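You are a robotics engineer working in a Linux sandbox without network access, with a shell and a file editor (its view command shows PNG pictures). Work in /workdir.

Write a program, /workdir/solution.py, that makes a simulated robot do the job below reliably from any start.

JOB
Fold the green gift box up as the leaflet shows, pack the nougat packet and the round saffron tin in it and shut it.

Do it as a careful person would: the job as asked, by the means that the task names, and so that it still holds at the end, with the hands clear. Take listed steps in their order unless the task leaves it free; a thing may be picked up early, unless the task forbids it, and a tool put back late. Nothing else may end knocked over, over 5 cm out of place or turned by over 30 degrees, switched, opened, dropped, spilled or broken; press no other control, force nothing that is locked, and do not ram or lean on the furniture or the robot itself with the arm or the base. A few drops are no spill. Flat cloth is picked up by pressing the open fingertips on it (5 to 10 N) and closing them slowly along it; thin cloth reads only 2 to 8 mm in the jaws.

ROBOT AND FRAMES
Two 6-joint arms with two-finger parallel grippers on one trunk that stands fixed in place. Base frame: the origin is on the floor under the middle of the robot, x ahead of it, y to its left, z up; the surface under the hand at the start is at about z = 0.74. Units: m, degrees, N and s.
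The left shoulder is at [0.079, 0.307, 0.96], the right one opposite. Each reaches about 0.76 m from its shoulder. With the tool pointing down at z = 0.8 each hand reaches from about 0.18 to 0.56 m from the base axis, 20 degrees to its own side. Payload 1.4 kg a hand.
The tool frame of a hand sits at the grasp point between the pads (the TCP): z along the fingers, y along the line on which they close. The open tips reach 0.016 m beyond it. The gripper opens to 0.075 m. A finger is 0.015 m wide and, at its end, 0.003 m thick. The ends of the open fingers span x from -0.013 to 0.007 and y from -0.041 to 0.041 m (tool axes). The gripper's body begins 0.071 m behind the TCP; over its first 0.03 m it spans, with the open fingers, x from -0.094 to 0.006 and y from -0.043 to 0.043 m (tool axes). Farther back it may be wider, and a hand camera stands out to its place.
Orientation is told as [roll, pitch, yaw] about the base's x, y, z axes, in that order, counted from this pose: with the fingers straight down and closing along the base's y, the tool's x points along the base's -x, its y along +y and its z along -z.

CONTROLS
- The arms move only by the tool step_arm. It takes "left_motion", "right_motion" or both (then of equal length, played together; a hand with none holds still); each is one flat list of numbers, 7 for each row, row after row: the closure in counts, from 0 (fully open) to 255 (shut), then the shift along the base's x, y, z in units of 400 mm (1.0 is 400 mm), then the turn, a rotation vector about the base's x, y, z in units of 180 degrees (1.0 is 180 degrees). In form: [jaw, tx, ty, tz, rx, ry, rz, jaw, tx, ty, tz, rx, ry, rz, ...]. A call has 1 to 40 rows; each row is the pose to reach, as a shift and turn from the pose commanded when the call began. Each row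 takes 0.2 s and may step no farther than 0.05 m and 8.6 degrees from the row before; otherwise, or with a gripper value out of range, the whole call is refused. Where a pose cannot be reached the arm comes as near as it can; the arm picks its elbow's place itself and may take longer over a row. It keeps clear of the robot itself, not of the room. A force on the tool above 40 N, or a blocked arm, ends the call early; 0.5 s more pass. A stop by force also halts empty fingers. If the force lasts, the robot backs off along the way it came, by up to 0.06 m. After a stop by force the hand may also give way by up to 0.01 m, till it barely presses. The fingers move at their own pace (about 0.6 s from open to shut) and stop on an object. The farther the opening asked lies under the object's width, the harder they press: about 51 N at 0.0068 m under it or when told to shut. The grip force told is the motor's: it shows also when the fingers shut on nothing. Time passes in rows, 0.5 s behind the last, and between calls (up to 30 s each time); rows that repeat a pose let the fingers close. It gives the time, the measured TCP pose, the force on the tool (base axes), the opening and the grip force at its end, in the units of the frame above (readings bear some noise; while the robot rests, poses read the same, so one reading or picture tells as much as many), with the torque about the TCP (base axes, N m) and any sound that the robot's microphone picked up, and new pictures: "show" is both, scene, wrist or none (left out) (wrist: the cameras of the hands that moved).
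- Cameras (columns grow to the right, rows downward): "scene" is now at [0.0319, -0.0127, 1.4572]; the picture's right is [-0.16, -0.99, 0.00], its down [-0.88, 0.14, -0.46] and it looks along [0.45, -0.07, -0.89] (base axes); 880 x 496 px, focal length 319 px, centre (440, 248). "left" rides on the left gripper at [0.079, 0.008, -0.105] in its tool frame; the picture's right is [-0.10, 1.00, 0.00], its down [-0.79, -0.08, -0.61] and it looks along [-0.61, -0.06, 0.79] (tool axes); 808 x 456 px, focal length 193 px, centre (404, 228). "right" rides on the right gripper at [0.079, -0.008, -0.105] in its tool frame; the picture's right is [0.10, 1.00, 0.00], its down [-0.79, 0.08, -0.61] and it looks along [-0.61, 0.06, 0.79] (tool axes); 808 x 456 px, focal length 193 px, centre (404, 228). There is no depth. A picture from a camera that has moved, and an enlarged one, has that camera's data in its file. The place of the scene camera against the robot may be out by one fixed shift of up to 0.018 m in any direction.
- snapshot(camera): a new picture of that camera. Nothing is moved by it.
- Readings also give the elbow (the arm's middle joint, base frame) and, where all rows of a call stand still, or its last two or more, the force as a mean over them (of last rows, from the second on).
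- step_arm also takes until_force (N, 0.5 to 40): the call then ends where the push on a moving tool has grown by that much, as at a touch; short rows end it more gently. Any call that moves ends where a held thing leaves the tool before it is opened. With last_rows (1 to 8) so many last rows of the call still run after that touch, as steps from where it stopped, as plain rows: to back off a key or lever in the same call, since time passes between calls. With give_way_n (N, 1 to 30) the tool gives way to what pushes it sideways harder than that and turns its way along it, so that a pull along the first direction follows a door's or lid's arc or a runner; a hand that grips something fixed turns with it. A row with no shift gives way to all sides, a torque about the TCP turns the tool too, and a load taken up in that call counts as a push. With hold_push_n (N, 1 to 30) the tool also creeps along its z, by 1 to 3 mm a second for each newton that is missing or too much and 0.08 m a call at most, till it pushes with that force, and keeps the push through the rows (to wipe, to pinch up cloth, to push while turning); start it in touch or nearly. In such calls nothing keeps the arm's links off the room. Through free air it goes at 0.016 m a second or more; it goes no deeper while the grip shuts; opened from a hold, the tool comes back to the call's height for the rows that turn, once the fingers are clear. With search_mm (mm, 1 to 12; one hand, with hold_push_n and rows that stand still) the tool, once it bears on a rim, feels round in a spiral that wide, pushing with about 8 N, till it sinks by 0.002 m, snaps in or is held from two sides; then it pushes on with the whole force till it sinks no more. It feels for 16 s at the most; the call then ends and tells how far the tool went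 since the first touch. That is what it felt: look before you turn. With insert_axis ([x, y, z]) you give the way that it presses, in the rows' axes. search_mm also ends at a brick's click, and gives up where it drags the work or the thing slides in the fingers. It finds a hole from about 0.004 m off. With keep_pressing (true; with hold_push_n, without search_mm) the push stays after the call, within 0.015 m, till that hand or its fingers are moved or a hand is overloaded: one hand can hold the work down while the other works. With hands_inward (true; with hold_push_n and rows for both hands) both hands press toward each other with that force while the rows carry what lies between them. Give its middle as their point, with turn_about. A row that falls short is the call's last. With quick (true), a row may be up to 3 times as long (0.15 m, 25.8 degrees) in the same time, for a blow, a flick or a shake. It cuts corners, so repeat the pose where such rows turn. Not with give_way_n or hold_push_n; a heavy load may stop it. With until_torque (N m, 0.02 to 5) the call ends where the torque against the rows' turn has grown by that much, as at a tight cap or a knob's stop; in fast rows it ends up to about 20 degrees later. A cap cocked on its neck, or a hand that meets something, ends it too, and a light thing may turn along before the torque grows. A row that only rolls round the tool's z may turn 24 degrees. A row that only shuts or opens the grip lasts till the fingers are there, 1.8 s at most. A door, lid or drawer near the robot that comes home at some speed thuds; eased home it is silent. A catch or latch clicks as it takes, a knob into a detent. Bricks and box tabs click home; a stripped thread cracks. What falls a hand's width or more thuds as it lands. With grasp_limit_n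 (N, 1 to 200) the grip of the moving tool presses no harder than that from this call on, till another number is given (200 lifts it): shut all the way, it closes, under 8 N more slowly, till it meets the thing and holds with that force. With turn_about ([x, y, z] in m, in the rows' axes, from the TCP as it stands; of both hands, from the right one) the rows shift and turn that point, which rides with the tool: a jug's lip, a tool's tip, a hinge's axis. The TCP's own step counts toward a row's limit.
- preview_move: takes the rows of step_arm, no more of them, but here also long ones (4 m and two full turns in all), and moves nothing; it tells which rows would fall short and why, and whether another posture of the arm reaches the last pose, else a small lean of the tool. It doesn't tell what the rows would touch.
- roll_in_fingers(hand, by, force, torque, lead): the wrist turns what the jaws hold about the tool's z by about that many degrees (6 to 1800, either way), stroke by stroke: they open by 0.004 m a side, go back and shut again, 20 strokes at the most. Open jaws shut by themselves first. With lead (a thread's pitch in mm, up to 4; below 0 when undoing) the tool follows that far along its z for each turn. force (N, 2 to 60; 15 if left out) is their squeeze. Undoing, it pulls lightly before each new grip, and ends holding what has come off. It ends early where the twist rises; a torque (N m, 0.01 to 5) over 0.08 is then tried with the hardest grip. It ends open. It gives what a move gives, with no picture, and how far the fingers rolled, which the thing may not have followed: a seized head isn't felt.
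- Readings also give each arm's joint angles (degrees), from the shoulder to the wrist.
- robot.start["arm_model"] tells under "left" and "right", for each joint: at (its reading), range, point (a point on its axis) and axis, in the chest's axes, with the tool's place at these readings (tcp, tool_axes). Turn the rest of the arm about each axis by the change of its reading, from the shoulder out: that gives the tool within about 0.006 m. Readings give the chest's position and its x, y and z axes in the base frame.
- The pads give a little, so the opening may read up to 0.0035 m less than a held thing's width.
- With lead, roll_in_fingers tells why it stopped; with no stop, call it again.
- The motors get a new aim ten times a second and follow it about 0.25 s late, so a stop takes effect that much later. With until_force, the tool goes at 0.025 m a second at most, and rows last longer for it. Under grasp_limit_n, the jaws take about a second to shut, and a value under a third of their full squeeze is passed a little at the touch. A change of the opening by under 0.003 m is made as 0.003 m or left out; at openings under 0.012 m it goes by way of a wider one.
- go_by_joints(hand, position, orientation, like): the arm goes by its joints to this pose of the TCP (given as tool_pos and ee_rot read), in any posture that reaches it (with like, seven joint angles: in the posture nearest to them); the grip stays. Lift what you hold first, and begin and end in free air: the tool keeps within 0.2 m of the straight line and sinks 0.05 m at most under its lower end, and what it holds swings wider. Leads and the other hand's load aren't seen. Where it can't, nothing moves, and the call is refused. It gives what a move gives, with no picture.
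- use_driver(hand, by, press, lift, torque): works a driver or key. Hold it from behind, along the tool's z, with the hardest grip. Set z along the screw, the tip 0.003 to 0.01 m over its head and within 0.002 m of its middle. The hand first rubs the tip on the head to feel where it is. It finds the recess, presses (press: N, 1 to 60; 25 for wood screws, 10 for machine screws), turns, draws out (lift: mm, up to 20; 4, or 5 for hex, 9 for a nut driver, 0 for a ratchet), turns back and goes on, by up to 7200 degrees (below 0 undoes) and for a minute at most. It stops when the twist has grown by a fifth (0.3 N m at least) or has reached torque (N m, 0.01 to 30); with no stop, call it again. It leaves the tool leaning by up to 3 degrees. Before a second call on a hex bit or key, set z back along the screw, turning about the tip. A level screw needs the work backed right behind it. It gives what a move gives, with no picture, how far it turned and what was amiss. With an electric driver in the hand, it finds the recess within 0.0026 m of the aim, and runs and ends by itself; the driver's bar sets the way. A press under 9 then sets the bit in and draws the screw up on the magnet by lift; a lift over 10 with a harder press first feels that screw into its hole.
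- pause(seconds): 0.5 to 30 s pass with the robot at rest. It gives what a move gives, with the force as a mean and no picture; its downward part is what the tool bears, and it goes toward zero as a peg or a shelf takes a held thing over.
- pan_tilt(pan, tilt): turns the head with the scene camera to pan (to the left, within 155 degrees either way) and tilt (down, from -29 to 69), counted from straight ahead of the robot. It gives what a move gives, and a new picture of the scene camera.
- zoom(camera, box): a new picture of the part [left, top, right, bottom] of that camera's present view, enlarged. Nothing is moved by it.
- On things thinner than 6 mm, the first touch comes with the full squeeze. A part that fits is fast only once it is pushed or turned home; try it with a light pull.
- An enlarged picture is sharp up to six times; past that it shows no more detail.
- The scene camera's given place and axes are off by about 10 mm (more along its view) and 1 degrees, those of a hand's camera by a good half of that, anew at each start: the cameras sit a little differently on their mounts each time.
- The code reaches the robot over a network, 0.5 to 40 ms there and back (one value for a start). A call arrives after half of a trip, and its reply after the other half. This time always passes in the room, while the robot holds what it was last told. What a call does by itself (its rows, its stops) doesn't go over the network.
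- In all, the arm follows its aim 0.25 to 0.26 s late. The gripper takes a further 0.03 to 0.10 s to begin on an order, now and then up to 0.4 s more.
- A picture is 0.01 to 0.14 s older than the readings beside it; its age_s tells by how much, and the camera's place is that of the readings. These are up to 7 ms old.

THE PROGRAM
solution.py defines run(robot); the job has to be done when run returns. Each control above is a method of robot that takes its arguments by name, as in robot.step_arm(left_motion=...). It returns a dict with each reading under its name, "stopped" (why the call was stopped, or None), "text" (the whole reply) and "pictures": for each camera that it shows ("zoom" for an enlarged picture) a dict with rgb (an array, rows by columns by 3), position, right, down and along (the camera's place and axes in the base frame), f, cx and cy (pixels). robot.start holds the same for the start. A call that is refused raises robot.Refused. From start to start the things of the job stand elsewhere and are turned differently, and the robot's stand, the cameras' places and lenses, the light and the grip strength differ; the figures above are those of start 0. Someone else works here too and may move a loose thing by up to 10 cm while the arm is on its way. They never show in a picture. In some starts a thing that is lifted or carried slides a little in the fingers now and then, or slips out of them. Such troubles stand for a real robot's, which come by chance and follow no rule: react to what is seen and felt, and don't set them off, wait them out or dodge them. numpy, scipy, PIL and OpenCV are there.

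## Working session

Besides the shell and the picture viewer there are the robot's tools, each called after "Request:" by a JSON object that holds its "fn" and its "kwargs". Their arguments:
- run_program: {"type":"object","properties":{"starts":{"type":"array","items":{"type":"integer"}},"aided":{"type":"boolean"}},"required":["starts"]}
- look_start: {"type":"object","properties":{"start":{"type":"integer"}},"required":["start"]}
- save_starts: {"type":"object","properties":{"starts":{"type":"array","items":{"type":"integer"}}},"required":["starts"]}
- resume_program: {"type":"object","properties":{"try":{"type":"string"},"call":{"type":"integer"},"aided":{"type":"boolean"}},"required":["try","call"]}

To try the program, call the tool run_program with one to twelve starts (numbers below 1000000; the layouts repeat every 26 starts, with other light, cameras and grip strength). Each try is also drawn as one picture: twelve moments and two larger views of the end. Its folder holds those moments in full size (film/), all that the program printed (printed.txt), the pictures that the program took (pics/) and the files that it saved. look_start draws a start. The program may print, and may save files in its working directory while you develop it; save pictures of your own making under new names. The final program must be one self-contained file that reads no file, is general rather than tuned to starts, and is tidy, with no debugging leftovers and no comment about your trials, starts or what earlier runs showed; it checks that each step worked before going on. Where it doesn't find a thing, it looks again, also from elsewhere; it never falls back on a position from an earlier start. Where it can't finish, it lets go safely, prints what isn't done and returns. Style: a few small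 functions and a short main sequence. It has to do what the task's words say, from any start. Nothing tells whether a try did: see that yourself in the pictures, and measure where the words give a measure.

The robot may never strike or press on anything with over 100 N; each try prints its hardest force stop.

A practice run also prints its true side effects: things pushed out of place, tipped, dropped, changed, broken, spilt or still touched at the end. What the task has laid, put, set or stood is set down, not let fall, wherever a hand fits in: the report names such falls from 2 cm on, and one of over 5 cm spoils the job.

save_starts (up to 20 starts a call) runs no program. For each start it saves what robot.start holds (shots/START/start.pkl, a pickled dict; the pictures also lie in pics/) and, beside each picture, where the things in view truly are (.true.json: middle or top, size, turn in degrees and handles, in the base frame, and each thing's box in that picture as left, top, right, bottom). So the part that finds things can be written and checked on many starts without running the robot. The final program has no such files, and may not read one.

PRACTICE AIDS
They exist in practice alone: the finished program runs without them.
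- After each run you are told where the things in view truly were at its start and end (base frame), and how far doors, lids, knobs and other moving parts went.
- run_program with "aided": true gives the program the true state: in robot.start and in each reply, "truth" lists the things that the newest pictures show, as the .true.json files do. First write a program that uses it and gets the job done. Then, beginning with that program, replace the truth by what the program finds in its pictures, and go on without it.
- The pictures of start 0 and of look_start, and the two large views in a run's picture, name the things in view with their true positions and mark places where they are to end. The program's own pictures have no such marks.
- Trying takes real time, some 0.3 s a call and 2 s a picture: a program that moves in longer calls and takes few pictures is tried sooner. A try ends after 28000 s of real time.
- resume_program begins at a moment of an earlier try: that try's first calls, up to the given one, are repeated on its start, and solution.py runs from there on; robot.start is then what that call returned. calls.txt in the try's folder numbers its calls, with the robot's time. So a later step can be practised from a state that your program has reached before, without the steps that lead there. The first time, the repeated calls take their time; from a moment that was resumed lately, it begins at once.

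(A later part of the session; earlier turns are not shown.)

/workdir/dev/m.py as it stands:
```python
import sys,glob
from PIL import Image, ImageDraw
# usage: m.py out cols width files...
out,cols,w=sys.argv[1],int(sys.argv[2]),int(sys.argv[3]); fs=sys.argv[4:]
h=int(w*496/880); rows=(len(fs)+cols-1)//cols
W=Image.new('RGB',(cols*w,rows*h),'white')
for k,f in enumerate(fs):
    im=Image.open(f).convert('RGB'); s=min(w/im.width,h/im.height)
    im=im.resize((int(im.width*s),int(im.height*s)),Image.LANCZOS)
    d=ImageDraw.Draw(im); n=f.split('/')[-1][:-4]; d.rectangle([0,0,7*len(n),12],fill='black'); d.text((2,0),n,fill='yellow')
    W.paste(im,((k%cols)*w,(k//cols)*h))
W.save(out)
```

```bash
cd /workdir; ls; wc -l src/* dev/*.py; cat src/a_arm.py
```

```text
__pycache__
b.sh
dev
pics
runs
shots
solution.py
src
start0
v.sh
  258 src/a_arm.py
   52 src/b_card.py
   18 dev/cal.py
   29 dev/cal2.py
   47 dev/col.py
   27 dev/col2.py
   20 dev/dry.py
    9 dev/e1.py
   23 dev/e2.py
   23 dev/e3.py
   18 dev/e4.py
   24 dev/e5.py
   21 dev/e6.py
   15 dev/fr.py
   15 dev/g.py
   55 dev/h.py
   41 dev/kin.py
   28 dev/lib0.py
   88 dev/lib1.py
  150 dev/lib2.py
   12 dev/m.py
   83 dev/s1.py
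   83 dev/s1_old.py
   51 dev/vis0.py
   30 dev/x1.py
 1220 total
import cv2
import numpy as np
from scipy.ndimage import map_coordinates
from scipy.optimize import least_squares

# Lengths are in mm. The box frame has its origin under the middle of the box's floor, x toward
# the lid, y to the left and z up. Hand poses are written for the left hand and mirrored for the right.
LEFT, RIGHT = 1, -1
NAME = {LEFT: 'left', RIGHT: 'right'}
STIFFNESS = np.array([80, 80, 80, 10, 10, 10]) * 1000.0
EASY_POSTURE = np.radians([0, 30, 80, 30, 90, 0])
# Spheres (x, y, z, radius) that wrap the hand, in tool axes.
HAND_SPHERES = np.array([[0, 30, 0, 15], [0, -30, 0, 15], [-75, 28, -72, 25], [-75, -28, -72, 25], [-20, 28, -72, 25],
                         [-20, -28, -72, 25], [-44, 0, -135, 42], [30, 0, -130, 25], [95, 0, -115, 36]])


class Failed(Exception):
    """A step did not work."""


def turn(vector):
    return cv2.Rodrigues(np.asarray(vector, float))[0]


def turn_vector(matrix):
    return cv2.Rodrigues(matrix)[0].ravel()


def rx(deg): return turn([np.radians(deg), 0, 0])
def ry(deg): return turn([0, np.radians(deg), 0])
def rz(deg): return turn([0, 0, np.radians(deg)])
def sin(deg): return np.sin(np.radians(deg))
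def cos(deg): return np.cos(np.radians(deg))


def aim(lean=0, pitch=0, yaw=0):
    """Tool axes: the hand leans outward and toward the robot; at yaw 90 the jaws close along x."""
    return rx(-lean) @ ry(-pitch) @ rz(-yaw) @ np.diag([-1.0, 1, -1])


class Pose:
    """A fingertip's place, the tool's axes, the opening, which tip (1, -1, 0 for midway) and the force to exert."""

    def __init__(self, p, axes, gap=0, tip=0, force=(0, 0, 0), grip=False):
        self.p, self.axes, self.gap, self.tip = np.array(p, float), axes, gap, tip
        self.force, self.grip = np.array(force, float), grip

    def but(self, by=0, **changes):
        return Pose(**{**vars(self), 'p': self.p + by, **changes})

    def back(self, distance):
        return self.but(by=-distance * self.axes[:, 2], force=(0, 0, 0))

    def turned(self, matrix, about):
        return self.but(p=about + matrix @ (self.p - about), axes=matrix @ self.axes)

    def toward(self, other, t):
        def mix(a, b): return a + t * (b - a)
        axes = turn(t * turn_vector(other.axes @ self.axes.T)) @ self.axes
        return Pose(mix(self.p, other.p), axes, mix(self.gap, other.gap), mix(self.tip, other.tip),
                    mix(self.force, other.force), other.grip)

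    def rows_to(self, other, step):
        angle = np.degrees(np.linalg.norm(turn_vector(other.axes @ self.axes.T)))
        return max(np.linalg.norm(other.p - self.p) / step, angle / min(6, step / 2 + 1),
                   np.linalg.norm(other.force - self.force) / 2.5, abs(other.gap - self.gap) / 15)

    def offset(self):
        return np.array([1.5, self.tip * (self.gap / 2 + 1), 16])

    def jaw(self):
        return 255 if self.grip else int(round(255 * (1 - np.clip(self.gap, 0, 75) / 75)))


class Arm:
    """Kinematics of one arm, and the joint angles that it was last sent to."""

    def __init__(self, start, side):
        model, used = start['arm_model'][NAME[side]], [0, 1, 3, 4, 5, 6]
        chest = np.array(start['chest position'])
        self.side, self.name = side, NAME[side]
        self.at, self.limits = np.radians(model['at'])[used], np.radians(model['range'])[used]
        self.points = (np.array(model['point'])[used] + chest) * 1000
        self.axes = np.array([a / np.linalg.norm(a) for a in np.array(model['axis'])[used]])
        self.tcp, self.tool = (np.array(model['tcp']) + chest) * 1000, turn(turn_vector(np.array(model['tool_axes']).T))
        self.error = np.zeros(6)
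        self.sent, self.wanted, self.lead, self.pose = self.read(start), self.read(start), np.zeros(6), None

    def read(self, reply):
        return np.radians(np.delete(reply[self.name + '_joint angles'], 2))

    def forward(self, q):
        """TCP, tool axes, Jacobian and a point on each joint's axis."""
        rot, shift, axes, points = np.eye(3), np.zeros(3), [], []
        for axis, point, angle in zip(self.axes, self.points, q - self.at):
            axes.append(rot @ axis)
            points.append(rot @ point + shift)
            rot = rot @ turn(axis * angle)
            shift = points[-1] - rot @ point
        tcp, axes, points = rot @ self.tcp + shift, np.array(axes), np.array(points)
        return tcp, rot @ self.tool, np.vstack([np.cross(axes, tcp - points).T, axes.T]), points

    def inverse(self, tcp, axes, q):
        """Joint readings that truly put the tool there, or None."""
        weight = np.array([1, 1, 1, 200, 200, 200])
        for q in (q, EASY_POSTURE):
            for _ in range(40):
                p, rot, jac, _ = self.forward(q + self.error)
                miss, jac = np.r_[tcp - p, turn_vector(axes @ rot.T)] * weight, jac * weight[:, None]
                if np.linalg.norm(miss) < 0.05:
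                    return q
                step = np.linalg.solve(jac.T @ jac + 30 * np.eye(6), jac.T @ miss)
                q = np.clip(q + step * min(1, 0.4 / np.abs(step).max()), *self.limits.T)
        return None

    def lag(self, q):
        """How far each joint trails its command; the shoulder's friction grows with the arm's reach."""
        joints = self.forward(q)[3]
        elbow, wrist = (joints[[2, 4]] - joints[1])[:, :2] @ (joints[4] - joints[1])[:2] / np.linalg.norm((joints[4] - joints[1])[:2])
        return np.radians([0.3, 0.35 + abs(0.00105 * elbow + 0.00175 * wrist), 0.75, 0.8, 0.88, 0.75])

    def spheres(self, q):
        tcp, rot, _, j = self.forward(q)
        links = [j[4], j[3], (2 * j[3] + j[2]) / 3, (j[3] + 2 * j[2]) / 3, j[2]]
        return np.vstack([tcp + HAND_SPHERES[:, :3] @ rot.T, links]), np.r_[HAND_SPHERES[:, 3], 50, 59, 50, 50, 60]


class Rig:
    """Moves both arms through poses given in the box frame, allowing for their soft, sticky joints."""

    def __init__(self, robot):
        self.robot, self.reply = robot, robot.start
        self.arms = {side: Arm(robot.start, side) for side in NAME}
        self.origin, self.yaw = np.array([0, 0, 740.0]), 0.0

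    def frame(self, side):
        return rz(self.yaw) @ np.diag([1.0, side, 1])

    def tool(self, side, pose):
        frame = self.frame(side)
        return self.origin + frame @ (pose.p - pose.axes @ pose.offset()), frame @ pose.axes @ np.diag([1.0, side, 1])

    def pose_of(self, side, q, like):
        tcp, rot = self.arms[side].forward(q + self.arms[side].error)[:2]
        axes = self.frame(side).T @ rot @ np.diag([1.0, side, 1])
        return like.but(p=self.frame(side).T @ (tcp - self.origin) + axes @ like.offset(), axes=axes)

    def tip(self, side):
        """Where the fingertip is by the readings."""
        arm = self.arms[side]
        return self.pose_of(side, arm.read(self.reply), arm.pose).p

    def at(self, side):
        return self.arms[side].pose

    def set_box(self, origin, yaw):
        self.origin, self.yaw = np.array(origin, float), yaw
        for side, arm in self.arms.items():
            arm.pose = arm.pose and self.pose_of(side, arm.wanted, arm.pose)

    def solve(self, side, pose, q):
        q = self.arms[side].inverse(*self.tool(side, pose), q)
        if q is None:
            raise Failed('the %s hand cannot reach %s' % (NAME[side], pose.p.round()))
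        return q

    def plan(self, paths, step, swing):
        """Joint angles and poses, row by row, for hands that keep in step; with swing, the first pose is reached by the joints."""
        rows = {side: [(self.arms[side].wanted, self.at(side))] for side in paths}
        for index, goals in enumerate(zip(*paths.values())):
            legs = [(side, goal, *rows[side][-1]) for side, goal in zip(paths, goals)]
            if swing and index == 0:
                changes = [self.solve(side, goal, q) - q for side, goal, q, _ in legs]
                count = int(np.degrees(np.abs(changes).max()) / 4) + 1
                for (side, goal, q, _), change in zip(legs, changes):
                    rows[side] += [(q + change * (i + 1) / count, goal) for i in range(count)]
                continue
            count = int(max(last.rows_to(goal, step) for _, goal, _, last in legs)) + 1
            for side, goal, q, last in legs:
                for i in range(count):
                    between = last.toward(goal, (i + 1) / count)
                    q = self.solve(side, between, q)
                    rows[side].append((q, between))
        return {side: plan[1:] for side, plan in rows.items()}

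    def commands(self, side, rows):
        """Joint targets that lead the wanted ones by the friction's lag and by the force to exert."""
        arm, out, last = self.arms[side], [], self.arms[side].sent
        for q, pose in rows:
            arm.lead = np.clip(arm.lead + (q - arm.wanted) / np.radians(0.15), -1, 1)
            arm.wanted, arm.pose = q, pose
            push = arm.forward(q + arm.error)[2][:3].T @ self.frame(side) @ pose.force / STIFFNESS
            target = np.clip(q + arm.lag(q) * arm.lead + push, arm.limits[:, 0] + 0.005, arm.limits[:, 1] - 0.005)
            (p0, r0), (p1, r1) = arm.forward(last)[:2], arm.forward(target)[:2]
            count = int(max(np.linalg.norm(p1 - p0) / 46, np.linalg.norm(turn_vector(r1 @ r0.T)) / np.radians(8))) + 1
            out += [(last + (target - last) * (i + 1) / count, pose.jaw()) for i in range(count)]
            last = target
        return out

    def move(self, paths, step=12, swing=False, hold=1, **options):
        """Run one hand or both ({side: pose or poses}) along straight lines, step mm a row."""
        plans = self.plan({side: p if isinstance(p, list) else [p] for side, p in paths.items()}, step, swing)
        rows = {side: self.commands(side, plan) for side, plan in plans.items()}
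        total = max(map(len, rows.values())) + hold
        for first in range(0, total, 40):
            motions = {}
            for side, targets in rows.items():
                arm, flat = self.arms[side], []
                p0, r0 = arm.forward(arm.sent)[:2]
                for arm.sent, jaw in (targets + targets[-1:] * total)[first:min(total, first + 40)]:
                    p, r = arm.forward(arm.sent)[:2]
                    flat += [jaw, *((p - p0) / 400), *(turn_vector(r @ r0.T) / np.pi)]
                motions[arm.name + '_motion'] = [float(v) for v in flat]
            self.reply = self.robot.step_arm(**motions, **options)
            short = [line for line in self.reply['text'].split('\n') if 'out of reach' in line]
            if self.reply['stopped'] or short:
                reason = self.reply['stopped'] or short[0]
                for side in rows:
                    self.restart(side)
                raise Failed('a move ended early: %s' % reason)

    def restart(self, side):
        """Command the arm to where it is, so that later moves count from a known pose."""
        arm, now = self.arms[side], self.reply
        arm.sent, arm.wanted, arm.lead = arm.read(now), arm.read(now), np.zeros(6)
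        arm.pose = self.pose_of(side, arm.wanted, arm.pose.but(force=(0, 0, 0)))
        self.reply = self.robot.go_by_joints(hand=arm.name, position=now[arm.name + '_tool_pos'],
                                             orientation=now[arm.name + '_ee_rot'], like=now[arm.name + '_joint angles'])

    def width(self, side):
        return self.reply[NAME[side] + '_grip_width'] * 1000

    def room(self, paths):
        """Least slack (mm or degrees) along the paths: to joint limits, the trunk and the other arm."""
        slack, spheres = [], {s: [a.spheres(a.wanted)] for s, a in self.arms.items()}
        for side, poses in paths.items():
            arm, q, spheres[side] = self.arms[side], EASY_POSTURE, []
            for pose in poses:
                q = arm.inverse(*self.tool(side, pose), q)
                if q is None:
                    return -99
                slack.append(3 * np.degrees(np.abs(arm.limits - q[:, None]).min()))
                centres, radii = arm.spheres(q)
                spheres[side].append((centres, radii))
                slack.append((np.linalg.norm(np.maximum(centres[:, [0, 2]] - [160, 875], 0), axis=1) - radii).min())
        slack += [(np.linalg.norm(a[:, None] - b, axis=2) - ra[:, None] - rb).min()
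                  for a, ra in spheres[LEFT] for b, rb in spheres[RIGHT]]
        return min(slack)

    def choose(self, paths_for, choices, enough=20):
        """The first of the choices whose paths leave enough room, else the roomiest."""
        rooms = []
        for choice in choices:
            rooms.append(self.room(paths_for(choice)))
            if rooms[-1] >= enough:
                break
        return choices[int(np.argmax(rooms))]
```

```bash
cd /workdir; cat src/b_card.py dev/h.py dev/s1.py
```

```text
# The left half of the flat blank. Each panel: parent, a point on its crease, the turn that folds it, outline.
PANELS = {
    'floor': (None, None, None, [(-56.5, 0), (-56.5, 93), (56.5, 93), (56.5, 0)]),
    'front': ('floor', (-56.5, 0), ry, [(-105.5, 0), (-106.5, 4.5), (-110, 9), (-116, 11), (-116, 91.5), (-56.5, 91.5), (-56.5, 0)]),
    'back': ('floor', (56.5, 0), lambda a: ry(-a), [(56.5, 0), (56.5, 91.5), (116, 91.5), (116, 0)]),
    'lid': ('back', (116, 0), lambda a: ry(-a), [(116, 0), (116, 83.5), (226.5, 83.5), (226.5, 0)]),
    'tuck': ('lid', (226.5, 0), lambda a: ry(-a), [(226.5, 0), (226.5, 78), (259, 78), (267, 76.4), (274, 71.5), (279, 64.5), (280.5, 56.5), (280.5, 0)]),
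    'front ear': ('front', (0, 90), rx, [(-114.5, 90), (-112, 118), (-99, 144), (-62, 144), (-58.8, 141), (-58.8, 90)]),
    'back ear': ('back', (0, 90), rx, [(58.8, 90), (58.8, 141), (62, 144), (99, 144), (112, 118), (114.5, 90)]),
    'outer': ('floor', (0, 93), rx, [(-58, 93), (-58.3, 152), (58.3, 152), (58, 93)]),
    'top': ('outer', (0, 152), rx, [(-58.3, 152), (-54.5, 159), (54.5, 159), (58.3, 152)]),
    'inner': ('top', (0, 159), rx, [(-54.3, 159), (-51, 218.5), (51, 218.5), (54.3, 159)]),
    'wing': ('lid', (0, 82), rx, [(119, 82), (121.8, 93.6), (128.7, 105), (138.7, 115.3), (151.5, 124.7), (166, 133.1), (203.3, 133.1), (220.3, 82)]),
}


def placed(panel, angles):
    """The turn and shift that take a panel from the flat blank to its place, with its creases at these angles."""
    parent, crease, fold, _ = PANELS[panel]
    if parent is None:
        return np.eye(3), np.zeros(3)
    (rot, shift), own, crease = placed(parent, angles), fold(angles.get(panel, 0)), np.array([*crease, 1.5])
    return rot @ own, shift + rot @ (crease - own @ crease)


def on(panel, angles, x, y, z=1.5):
    rot, shift = placed(panel, angles)
    return shift + rot @ [x, y, z]


def finger_points():
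    """Points on the edges of the shut fingers, in tool axes from between their tips."""
    d = np.arange(0, 69, 1.5)
    wide = np.interp(d, [0, 10, 30, 45, 55, 68], [-5.5, -14.5, -36.5, -51.5, -65.5, -95])
    thick = np.interp(d, [0, 25, 68], [2, 7, 28])
    return np.vstack([np.c_[5.5 + t * (wide - 5.5), sign * (thick + t * (2.5 - thick)), -d]
                      for t in np.linspace(0, 1, 9) for sign in (1, -1)])


FINGER = finger_points()


def behind(panel, angles, x, y, axes, face=-1):
    """Shut fingers with their tips at (x, y) of a panel, just touching its outer (-1) or inner (1) face."""
    rot, shift = placed(panel, angles)
    points = FINGER @ axes.T @ rot + [x, y, 0]
    outline = np.float32(PANELS[panel][3])
    over = [cv2.pointPolygonTest(outline, (float(p[0]), abs(float(p[1]))), False) >= 0 for p in points]
    depth = 1.5 + (-face * points[over, 2]).max()
    return Pose(shift + rot @ [x, y, 1.5 + face * depth], axes)


# ---- development harness
import pickle, os
np.set_printoptions(precision=1, suppress=True, linewidth=200)
OFF0 = {LEFT: np.radians([-0.89, -0.25, 1.09, -1.1, -1.9, 0.1]), RIGHT: np.radians([0.34, 0.62, -0.27, 0.86, 2.76, 0.69])}
class Count:
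    def __init__(s, r): s.r = r; s.n = 0; s.start = r.start; s.Refused = getattr(r, 'Refused', KeyError)
    def __getattr__(s, k):
        def f(**a):
            s.n += 1; r = getattr(s.r, k)(**a)
            ex = [l for l in r['text'].split('\n') if not l.startswith(('clock', 'left_', 'right_', 'chest', 'head', 'left joints', 'right joints'))]
            if ex and k in ('step_arm', 'pause'): print('  !%d' % s.n, str(ex)[:200])
            return r
        return f
TRUE = {}
def T(A, cam='scene', sync=False, tag='', show=()):
    if cam == 'scene':
        c = A.cam0; q = (A.origin / 1000 + [0.02, 0, 0.04] - c['position']) @ np.array([c['right'], c['down'], c['along']]).T
        u = np.array([c['cx'], c['cy']]) + c['f'] * q[:2] / q[2]
        r = A.robot.zoom(camera='scene', box=[int(u[0] - 120), int(u[1] - 67), int(u[0] + 120), int(u[1] + 67)])
    else: r = A.robot.snapshot(camera=NAME[cam])
    o = []
    for t in r.get('truth') or []:
        TRUE[t['name']] = t
        if t['name'] == 'green gift box':
            o.append('box %s %.1f tilt %s' % ((np.array(t['centre']) * 1000 - A.origin).round(0), t['yaw'] + 90 - A.yaw, t['tilt']))
            if sync: A.set_box([t['centre'][0] * 1000, t['centre'][1] * 1000, 740], t['yaw'] + 90)
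        elif 'now' in t and abs(t['now']) > 1.5: o.append(''.join(x[0] for x in t['name'].split()[3:]).upper() + '=%.0f' % t['now'])
    o += ['%s@%s' % (n, (rz(-A.yaw) @ (np.array(t['centre']) * 1000 - A.origin)).round(0)) for t in r.get('truth') or [] for n in show if t['name'] == 'green gift box ' + n]
    print('T%d' % A.robot.n, tag, ' '.join(sorted(o)), '|', *['%s%s w%.0f' % (NAME[s][0], (A.tip(s) - A.at(s).p).round(0), A.width(s)) for s in NAME if A.at(s)])
def pack(o):
    if type(o).__name__ in ('Arm', 'Pose', 'Eye', 'Card'): return ('@', type(o).__name__, pack(vars(o)))
    if isinstance(o, dict): return {k: pack(v) for k, v in o.items()}
    return o
def unpack(o):
    if isinstance(o, tuple) and len(o) == 3 and isinstance(o[0], str) and o[0] == '@':
        x = object.__new__(globals()[o[1]]); vars(x).update(unpack(o[2])); return x
    if isinstance(o, dict): return {k: unpack(v) for k, v in o.items()}
    return o
def stages(robot, todo, resume=None):
    fake = type(robot).__name__ == 'Fake'
    if resume:
        d = unpack(pickle.load(open('/workdir/runs/%s/%s.pkl' % resume, 'rb')))
        A = object.__new__(Rig); A.robot = Count(robot); A.reply = robot.start; A.robot.n = d.pop('n'); vars(A).update(d)
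        if fake and robot.BOX[0] != 345: A.origin = np.array(robot.BOX)
    else:
        A = Rig(Count(robot)); A.cam0 = {k: v for k, v in robot.start['pictures']['scene'].items() if k != 'rgb'}
        for s in NAME: A.arms[s].error = OFF0[s]
        A.origin = np.array(robot.BOX if fake else [345, 50, 740.])
    for f in todo:
        try: f(A)
        except Failed as e:
            if fake: raise
            import traceback; print('FAILED', e, [(f.name, f.lineno) for f in traceback.extract_tb(e.__traceback__)][1:-1]); return
        pickle.dump(pack({**{k: v for k, v in vars(A).items() if k not in ('robot', 'reply')}, 'n': A.robot.n}), open(f.__name__ + '.pkl', 'wb')); print('==', f.__name__, 'ends at call', A.robot.n)

PARK = Pose([-30, 230, 190], aim(15, 10, 20))
FRONT_CREASE = np.array([-56.5, 0, 1.5])
END = {'front': -1, 'back': 1}
def park(A, *sides): A.move({s: PARK.but(gap=A.at(s).gap if A.at(s) else 0) for s in sides}, swing=True)
def press(A, side, pose, force=16):
    A.move({side: [pose.but(by=[0, 0, 45]), pose.but(by=[0, 0, 12]), pose.but(by=[0, 0, -2]), pose.but(force=[0, 0, -force])]}, swing=True)
def lift(A, side, by=45):
    A.move({side: [A.at(side).but(force=(0, 0, 0)), A.at(side).but(by=[0, 0, by], force=(0, 0, 0))]}, hold=0)

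def slide_to(A, x, y, pose):
    goal = np.array([x, y, 740])
    for _ in range(3):
        d = rz(-A.yaw) @ (goal - A.origin)
        if np.linalg.norm(d) < 9 and abs(A.yaw) < 4: break
        press(A, LEFT, pose, 5)
        u = d / np.linalg.norm(d)
        A.move({LEFT: [A.at(LEFT).but(force=4 * u + [0, 0, -5]), A.at(LEFT).turned(rz(-1.2 * A.yaw), np.zeros(3)).but(by=1.2 * d + 3 * u, force=4 * u + [0, 0, -5])]}, step=10)
        lift(A, LEFT, 70); A.set_box(goal, 0)
        T(A, sync=True)

def slide(A):
    park(A, LEFT, RIGHT)
    slide_to(A, 385, max(A.origin[1], 130), Pose([0, 0, 3], aim(0, 10), 70))

def get_under(A, s, x, y, pitch, last_pitch, F=6):
    tip = Pose([x, y + 8, 5 * sin(pitch)], aim(7, pitch), 70, 1)
    edge = tip.but(by=[0, -7, 0])
    A.move({s: [tip.but(by=[0, 0, 30]), tip.but(by=[0, 0, 8])]}, swing=True, hold=0)
    A.move({s: [tip.but(by=[0, 0, -3]), tip.but(force=[0, 0, -2.5]), edge.but(force=[0, -2.5, -1.5]), edge.but(force=[0, -F, -2])]}, step=4)
    up = edge.but(by=[0, -3, 20], force=[0, -F, 0])
    flat = up.but(axes=aim(60, pitch), gap=40, force=[0, -F, -1])
    A.move({s: [edge.but(force=[0, -F, -1]), up]}, step=6, hold=0); T(A, s, tag='up')
    A.move({s: [flat, flat.but(by=[0, -8, -6], force=(0, 0, 0)), flat.but(by=[0, -10, -6], axes=aim(55, last_pitch), force=(0, 0, 0))]}, step=6, hold=0); T(A, s, sync=True)

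def ear_grip(wall, angle, ear, slant, **more):
    angles = {wall: angle, wall + ' ear': ear}
    return Pose(on(wall + ' ear', angles, END[wall] * 87, 123), placed(wall, angles)[0] @ aim(90 - ear, -END[wall] * slant), 3, grip=True).but(**more)

def wall_grip(angle, **more):
    return Pose([-56.5, 32, 33], aim(28, 0, 90), 3, grip=True).turned(ry(angle - 90), FRONT_CREASE).but(**more)

def wing_grip(angle, **more):
    wing = np.interp(angle, [0, 21, 50, 70, 90, 110, 130, 170], [35, 25, 18, 8, 0, -8, -15, -22])
    angles = {'back': angle, 'lid': min(0, 145 - angle), 'wing': wing}
    return Pose(on('wing', angles, 184, 112), placed('lid', angles)[0] @ aim(90 - wing, -3), 3, grip=True).but(**more)

def pinch(A, s, force=30):
    A.move({s: A.at(s).but(grip=True, gap=3)}, hold=5, grasp_limit_n=force)
    if A.width(s) < 1: raise Failed('nothing gripped')

def let_go(A, s, gap=24, back=60):
    A.move({s: A.at(s).but(grip=False, gap=gap, force=(0, 0, 0))}, hold=3)
    A.move({s: A.at(s).back(back)}, hold=0)

def raise_by_ear(A, s, wall, ear, slant, pitch):
    for attempt in range(4):
        get_under(A, s, 82 * END[wall], 144, pitch, -END[wall] * slant)
        A.move({s: [A.at(s).but(p=[86 * END[wall], 124, 20]), ear_grip(wall, 0, ear, slant, gap=14, grip=False)]}, step=6)
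        try: pinch(A, s); break
        except Failed: let_go(A, s, 30, 40)
    else: raise Failed('no ear')
    T(A, s)
    A.move({s: [ear_grip(wall, a, ear, slant) for a in range(6, 49, 6)]}); T(A, s)

def backear(A, s=RIGHT):
    press(A, -s, Pose([-30, 40, 3], aim(0, 33, 90)), 20); T(A, sync=True)
    raise_by_ear(A, s, 'back', 42, 0, 8)
    A.move({s: [ear_grip('back', a, 42, 0) for a in range(42, 20, -6)]})
    let_go(A, s, 30, 50); T(A, s, sync=True)

def back(A, s=RIGHT):
    def go(angles): A.move({s: [wing_grip(a, force=[0, 0, -np.interp(a, [90, 170], [0, 4])]) for a in angles]}); T(A, s, show=['right lid wing'])
    take = wing_grip(21, grip=False, gap=60)
    A.move({s: [take.back(50), take]}, swing=True); T(A, s); pinch(A, s, 200); T(A, s)
    go(range(25, 46, 5)); go(range(50, 91, 5)); go(range(95, 121, 5))
    at = A.at(-s).but(force=(0, 0, 0))
    A.move({-s: [at, at.but(by=[0, 0, 12]), at.but(by=[-10, 20, 30]), at.but(by=[-10, 120, 40]), Pose([-45, 260, 60], aim(10, 20, 50))]}); T(A)
    go(range(125, 151, 5)); go(range(155, 176, 5)); go(range(170, 89, -5))
    let_go(A, s, 50, 60); T(A, sync=True)

def run(robot):
    stages(robot, [backear, back], ('033_start0', 'slide'))
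```

Request:
{"fn": "resume_program", "kwargs": {"try": "033_start0", "call": 13, "aided": true}}

```text
start 0: the program ran to its end; ended at 110 s after 48 calls; force stops 0; side effects: none; picture: runs/049_start0/film.png
truly, at the start (base frame, m): green gift box middle [0.345, 0.05, 0.741], turned -90.0 degrees; nougat packet middle [0.385, -0.315, 0.756], turned -75.0 degrees; green gift box inside top [0.349, 0.05, 0.743], turned -90.0 degrees; round saffron tin middle [0.296, -0.338, 0.756], turned -75.0 degrees; sweets board middle [0.339, -0.327, 0.744], turned -75.0 degrees; green gift box left inner wall middle [0.345, 0.238, 0.741], turned to 0.0 degrees (shut 90.0, open 0.0); green gift box left wall top middle [0.345, 0.206, 0.741], turned to 0.0 degrees (shut 90.0, open 0.0); green gift box right inner wall middle [0.345, -0.138, 0.741], turned to 0.0 degrees (shut 90.0, open 0.0); green gift box left outer wall middle [0.345, 0.173, 0.741], turned to -0.0 degrees (shut 90.0, open 0.0); green gift box right wall top middle [0.345, -0.106, 0.741], turned to 0.0 degrees (shut 90.0, open 0.0); green gift box left front ear middle [0.26, 0.165, 0.741], turned to -0.0 degrees (shut 90.0, open 0.0); green gift box right outer wall middle [0.345, -0.073, 0.741], turned to -0.0 degrees (shut 90.0, open 0.0); green gift box left back ear middle [0.43, 0.165, 0.741], turned to 0.0 degrees (shut 90.0, open 0.0); green gift box right back ear middle [0.43, -0.065, 0.741], turned to 0.0 degrees (shut 90.0, open 0.0); green gift box right front ear middle [0.26, -0.065, 0.741], turned to -0.0 degrees (shut 90.0, open 0.0); green gift box right lid wing middle [0.516, -0.054, 0.741], turned to 0.0 degrees (shut 90.0, open 0.0)
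truly, at the end (base frame, m): green gift box middle [0.373, 0.141, 0.741], turned -86.0 degrees; nougat packet middle [0.385, -0.315, 0.756], turned -75.0 degrees; green gift box inside top [0.377, 0.141, 0.743], turned -86.0 degrees; round saffron tin middle [0.296, -0.338, 0.756], turned -75.0 degrees; green gift box right lid wing middle [0.458, 0.042, 0.854], turned to 1.6 degrees (shut 90.0, open 0.0); green gift box left inner wall middle [0.362, 0.328, 0.742], turned to 0.0 degrees (shut 90.0, open 0.0); green gift box left wall top middle [0.364, 0.296, 0.742], turned to 0.4 degrees (shut 90.0, open 0.0); green gift box right back ear middle [0.442, 0.03, 0.769], turned to 3.6 degrees (shut 90.0, open 0.0); green gift box right inner wall middle [0.385, -0.047, 0.744], turned to 1.2 degrees (shut 90.0, open 0.0); green gift box right wall top middle [0.383, -0.015, 0.742], turned to 1.2 degrees (shut 90.0, open 0.0); green gift box left outer wall middle [0.366, 0.263, 0.742], turned to 0.0 degrees (shut 90.0, open 0.0); green gift box right outer wall middle [0.381, 0.018, 0.742], turned to 0.5 degrees (shut 90.0, open 0.0); green gift box left front ear middle [0.282, 0.25, 0.742], turned to 1.2 degrees (shut 90.0, open 0.0); green gift box left back ear middle [0.43, 0.259, 0.769], turned to -1.0 degrees (shut 90.0, open 0.0); green gift box left lid wing middle [0.446, 0.249, 0.854], turned to 0.0 degrees (shut 90.0, open 0.0); green gift box lid middle [0.452, 0.146, 0.853], turned to 6.0 degrees (shut 90.0, open 0.0)
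truly, parts that move: green gift box left inner wall turns from 90 (shut) to 0 (open) degrees: 0 at the start, 0 to 0 on the way, 0 at the end; green gift box left wall top turns from 90 (shut) to 0 (open) degrees: 0 at the start, 0 to 0.4 on the way, 0.4 at the end; green gift box right inner wall turns from 90 (shut) to 0 (open) degrees: 0 at the start, 0 to 1.2 on the way, 1.2 at the end; green gift box left outer wall turns from 90 (shut) to 0 (open) degrees: -0 at the start, -0 to 1 on the way, 0 at the end; green gift box right wall top turns from 90 (shut) to 0 (open) degrees: 0 at the start, 0 to 3.1 on the way, 1.2 at the end; green gift box left front ear turns from 90 (shut) to 0 (open) degrees: -0 at the start, -0 to 1.2 on the way, 1.2 at the end; green gift box right outer wall turns from 90 (shut) to 0 (open) degrees: -0 at the start, -3.9 to 0.5 on the way, 0.5 at the end; green gift box left back ear turns from 90 (shut) to 0 (open) degrees: 0 at the start, -1 to 0 on the way, -1 at the end
T15  box [4. 0. 1.] 0.0 tilt 0 | l[-8.  6. -3.] w0 r[-1. -1. -1.] w0
T19 up RBE=20 box [0. 2. 1.] 3.0 tilt 0 | l[-9.  6. -3.] w0 r[  5. -10.  -1.] w70
T21  RBE=6 box [0. 3. 1.] 3.0 tilt 0 | l[-9.  6. -3.] w0 r[ 4. -4.  2.] w40
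T29 up RBE=32 box [0. 1. 1.] 1.0 tilt 0 | l[-9.  6. -2.] w0 r[  4. -12.   3.] w70
T31  RBE=25 box [0. 1. 1.] 1.0 tilt 0 | l[-9.  6. -2.] w0 r[ 5. -4. -0.] w42
T34  RBE=42 box [0. 0. 2.] 0.0 tilt 0 | l[-9.  6. -2.] w0 r[-0. -0. -2.] w2
T36  BW=47 RBE=42 box [-1.  0.  1.] 0.0 tilt 0 | l[-10.   6.  -3.] w0 r[-1.  1.  1.] w2
T40  BW=18 RBE=21 box [-1.  0.  1.] 0.0 tilt 0 | l[-10.   7.  -3.] w0 r[ 0. -1. -1.] w30
== backear ends at call 40
T42  BW=18 RBE=21 box [1. 0. 1.] 0.0 tilt 0 | l[-10.   6.  -3.] w0 r[-2. -1. -3.] w60
T44  BW=18 L=2 RBE=21 RLW=26 box [1. 1. 1.] 1.0 tilt 0 | l[-10.   7.  -2.] w0 r[ 3. -1. -3.] w2
T46  BW=38 L=5 RBE=21 RLW=22 box [1. 1. 1.] 1.0 tilt 0 right lid wing@[141. -98.  82.] | l[-10.   6.  -3.] w0 r[ 6.  0. -4.] w2
T48  BW=82 L=8 RBE=21 RLW=3 box [1. 1. 1.] 1.0 tilt 0 right lid wing@[  66. -101.  116.] | l[-10.   7.  -2.] w0 r[ 8.  4. -0.] w2
T50  BW=105 L=17 RBE=21 RLW=-8 ROW=-4 RWT=3 box [1. 1. 3.] 1.0 tilt 1 right lid wing@[  17. -101.  110.] | l[-10.   6.  -2.] w0 r[12.  3.  7.] w2
T52  BW=106 L=16 RBE=19 RLW=-8 ROW=-4 RWT=3 box [1. 1. 3.] 1.0 tilt 1 | l[ 0.  1. -3.] w0 r[10.  3.  6.] w2
T54  L=11 RLW=-15 box [-11.  10.   1.] 4.0 tilt 0 right lid wing@[-34. -95.  78.] | l[-0. -1. -3.] w0 r[ 2. -1.  7.] w2
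T56  L=12 RBE=-5 RLW=-16 box [-8. 20.  1.] 6.0 tilt 0 right lid wing@[-31. -86.  72.] | l[ 0. -0. -2.] w0 r[11. -9. 22.] w2
T58  BW=84 L=6 RBE=4 RLW=2 box [-9.  7.  2.] 3.0 tilt 1 right lid wing@[ 57. -95. 116.] | l[ 0. -0. -2.] w0 r[ 2. -0. -2.] w2
T61  L=6 RBE=4 RLW=2 box [-10.   7.   1.] 3.0 tilt 0 | l[ 0. -0. -2.] w0 r[ 0. -1. -1.] w50
== back ends at call 61
```

View /workdir/runs/049_start0/film.png

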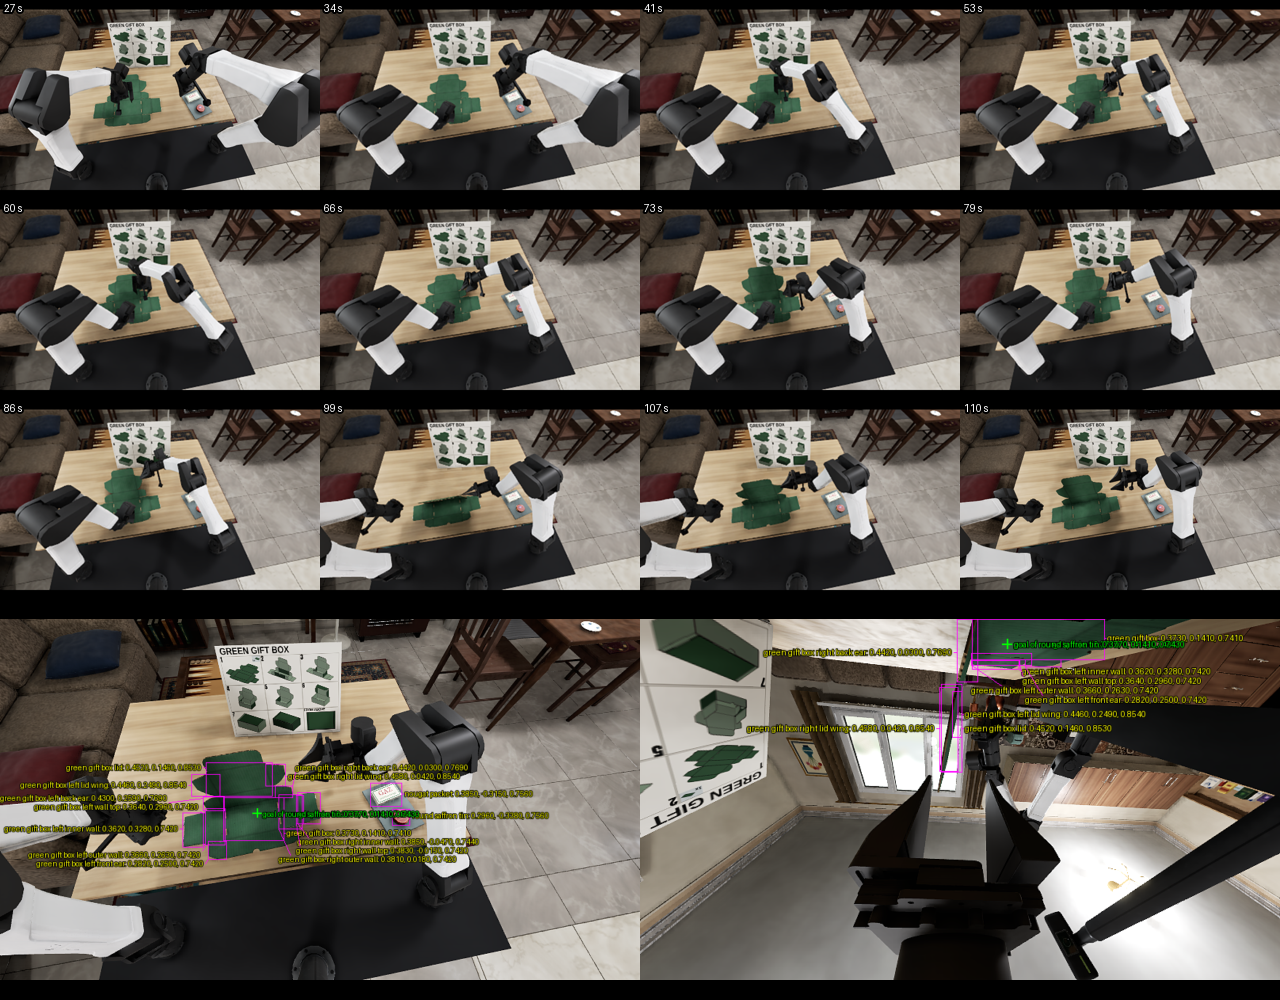

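```bash
cd /workdir; ls runs/049_start0 runs/049_start0/pics | head -60; cat v.sh; cat runs/049_start0/printed.txt | tail -5
```

```text
runs/049_start0:
back.pkl
backear.pkl
calls.txt
film
film.png
pics
printed.txt
solution.py

runs/049_start0/pics:
019_zoom.json
019_zoom.png
022_zoom.json
022_zoom.png
027_right.json
027_right.png
030_right.json
030_right.png
040_right.json
040_right.png
043_right.json
043_right.png
046_right.json
046_right.png
049_right.json
049_right.png
054_right.json
054_right.png
056_right.json
056_right.png
059_right.json
059_right.png
061_right.json
061_right.png
063_right.json
063_right.png
066_right.json
066_right.png
069_zoom.json
069_zoom.png
071_right.json
071_right.png
073_right.json
073_right.png
076_right.json
076_right.png
079_zoom.json
079_zoom.png
#!/bin/bash
# v.sh cols width [glob] : montage of last run's pictures
cd /workdir; d=${RUN:-$(ls -d runs/* | tail -1)}; echo $d
python3 dev/m.py pics/a.png $1 $2 $(ls $d/pics/${3:-*}.png | grep -v '/000_')
T54  L=11 RLW=-15 box [-11.  10.   1.] 4.0 tilt 0 right lid wing@[-34. -95.  78.] | l[-0. -1. -3.] w0 r[ 2. -1.  7.] w2
T56  L=12 RBE=-5 RLW=-16 box [-8. 20.  1.] 6.0 tilt 0 right lid wing@[-31. -86.  72.] | l[ 0. -0. -2.] w0 r[11. -9. 22.] w2
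T58  BW=84 L=6 RBE=4 RLW=2 box [-9.  7.  2.] 3.0 tilt 1 right lid wing@[ 57. -95. 116.] | l[ 0. -0. -2.] w0 r[ 2. -0. -2.] w2
T61  L=6 RBE=4 RLW=2 box [-10.   7.   1.] 3.0 tilt 0 | l[ 0. -0. -2.] w0 r[ 0. -1. -1.] w50
== back ends at call 61
```

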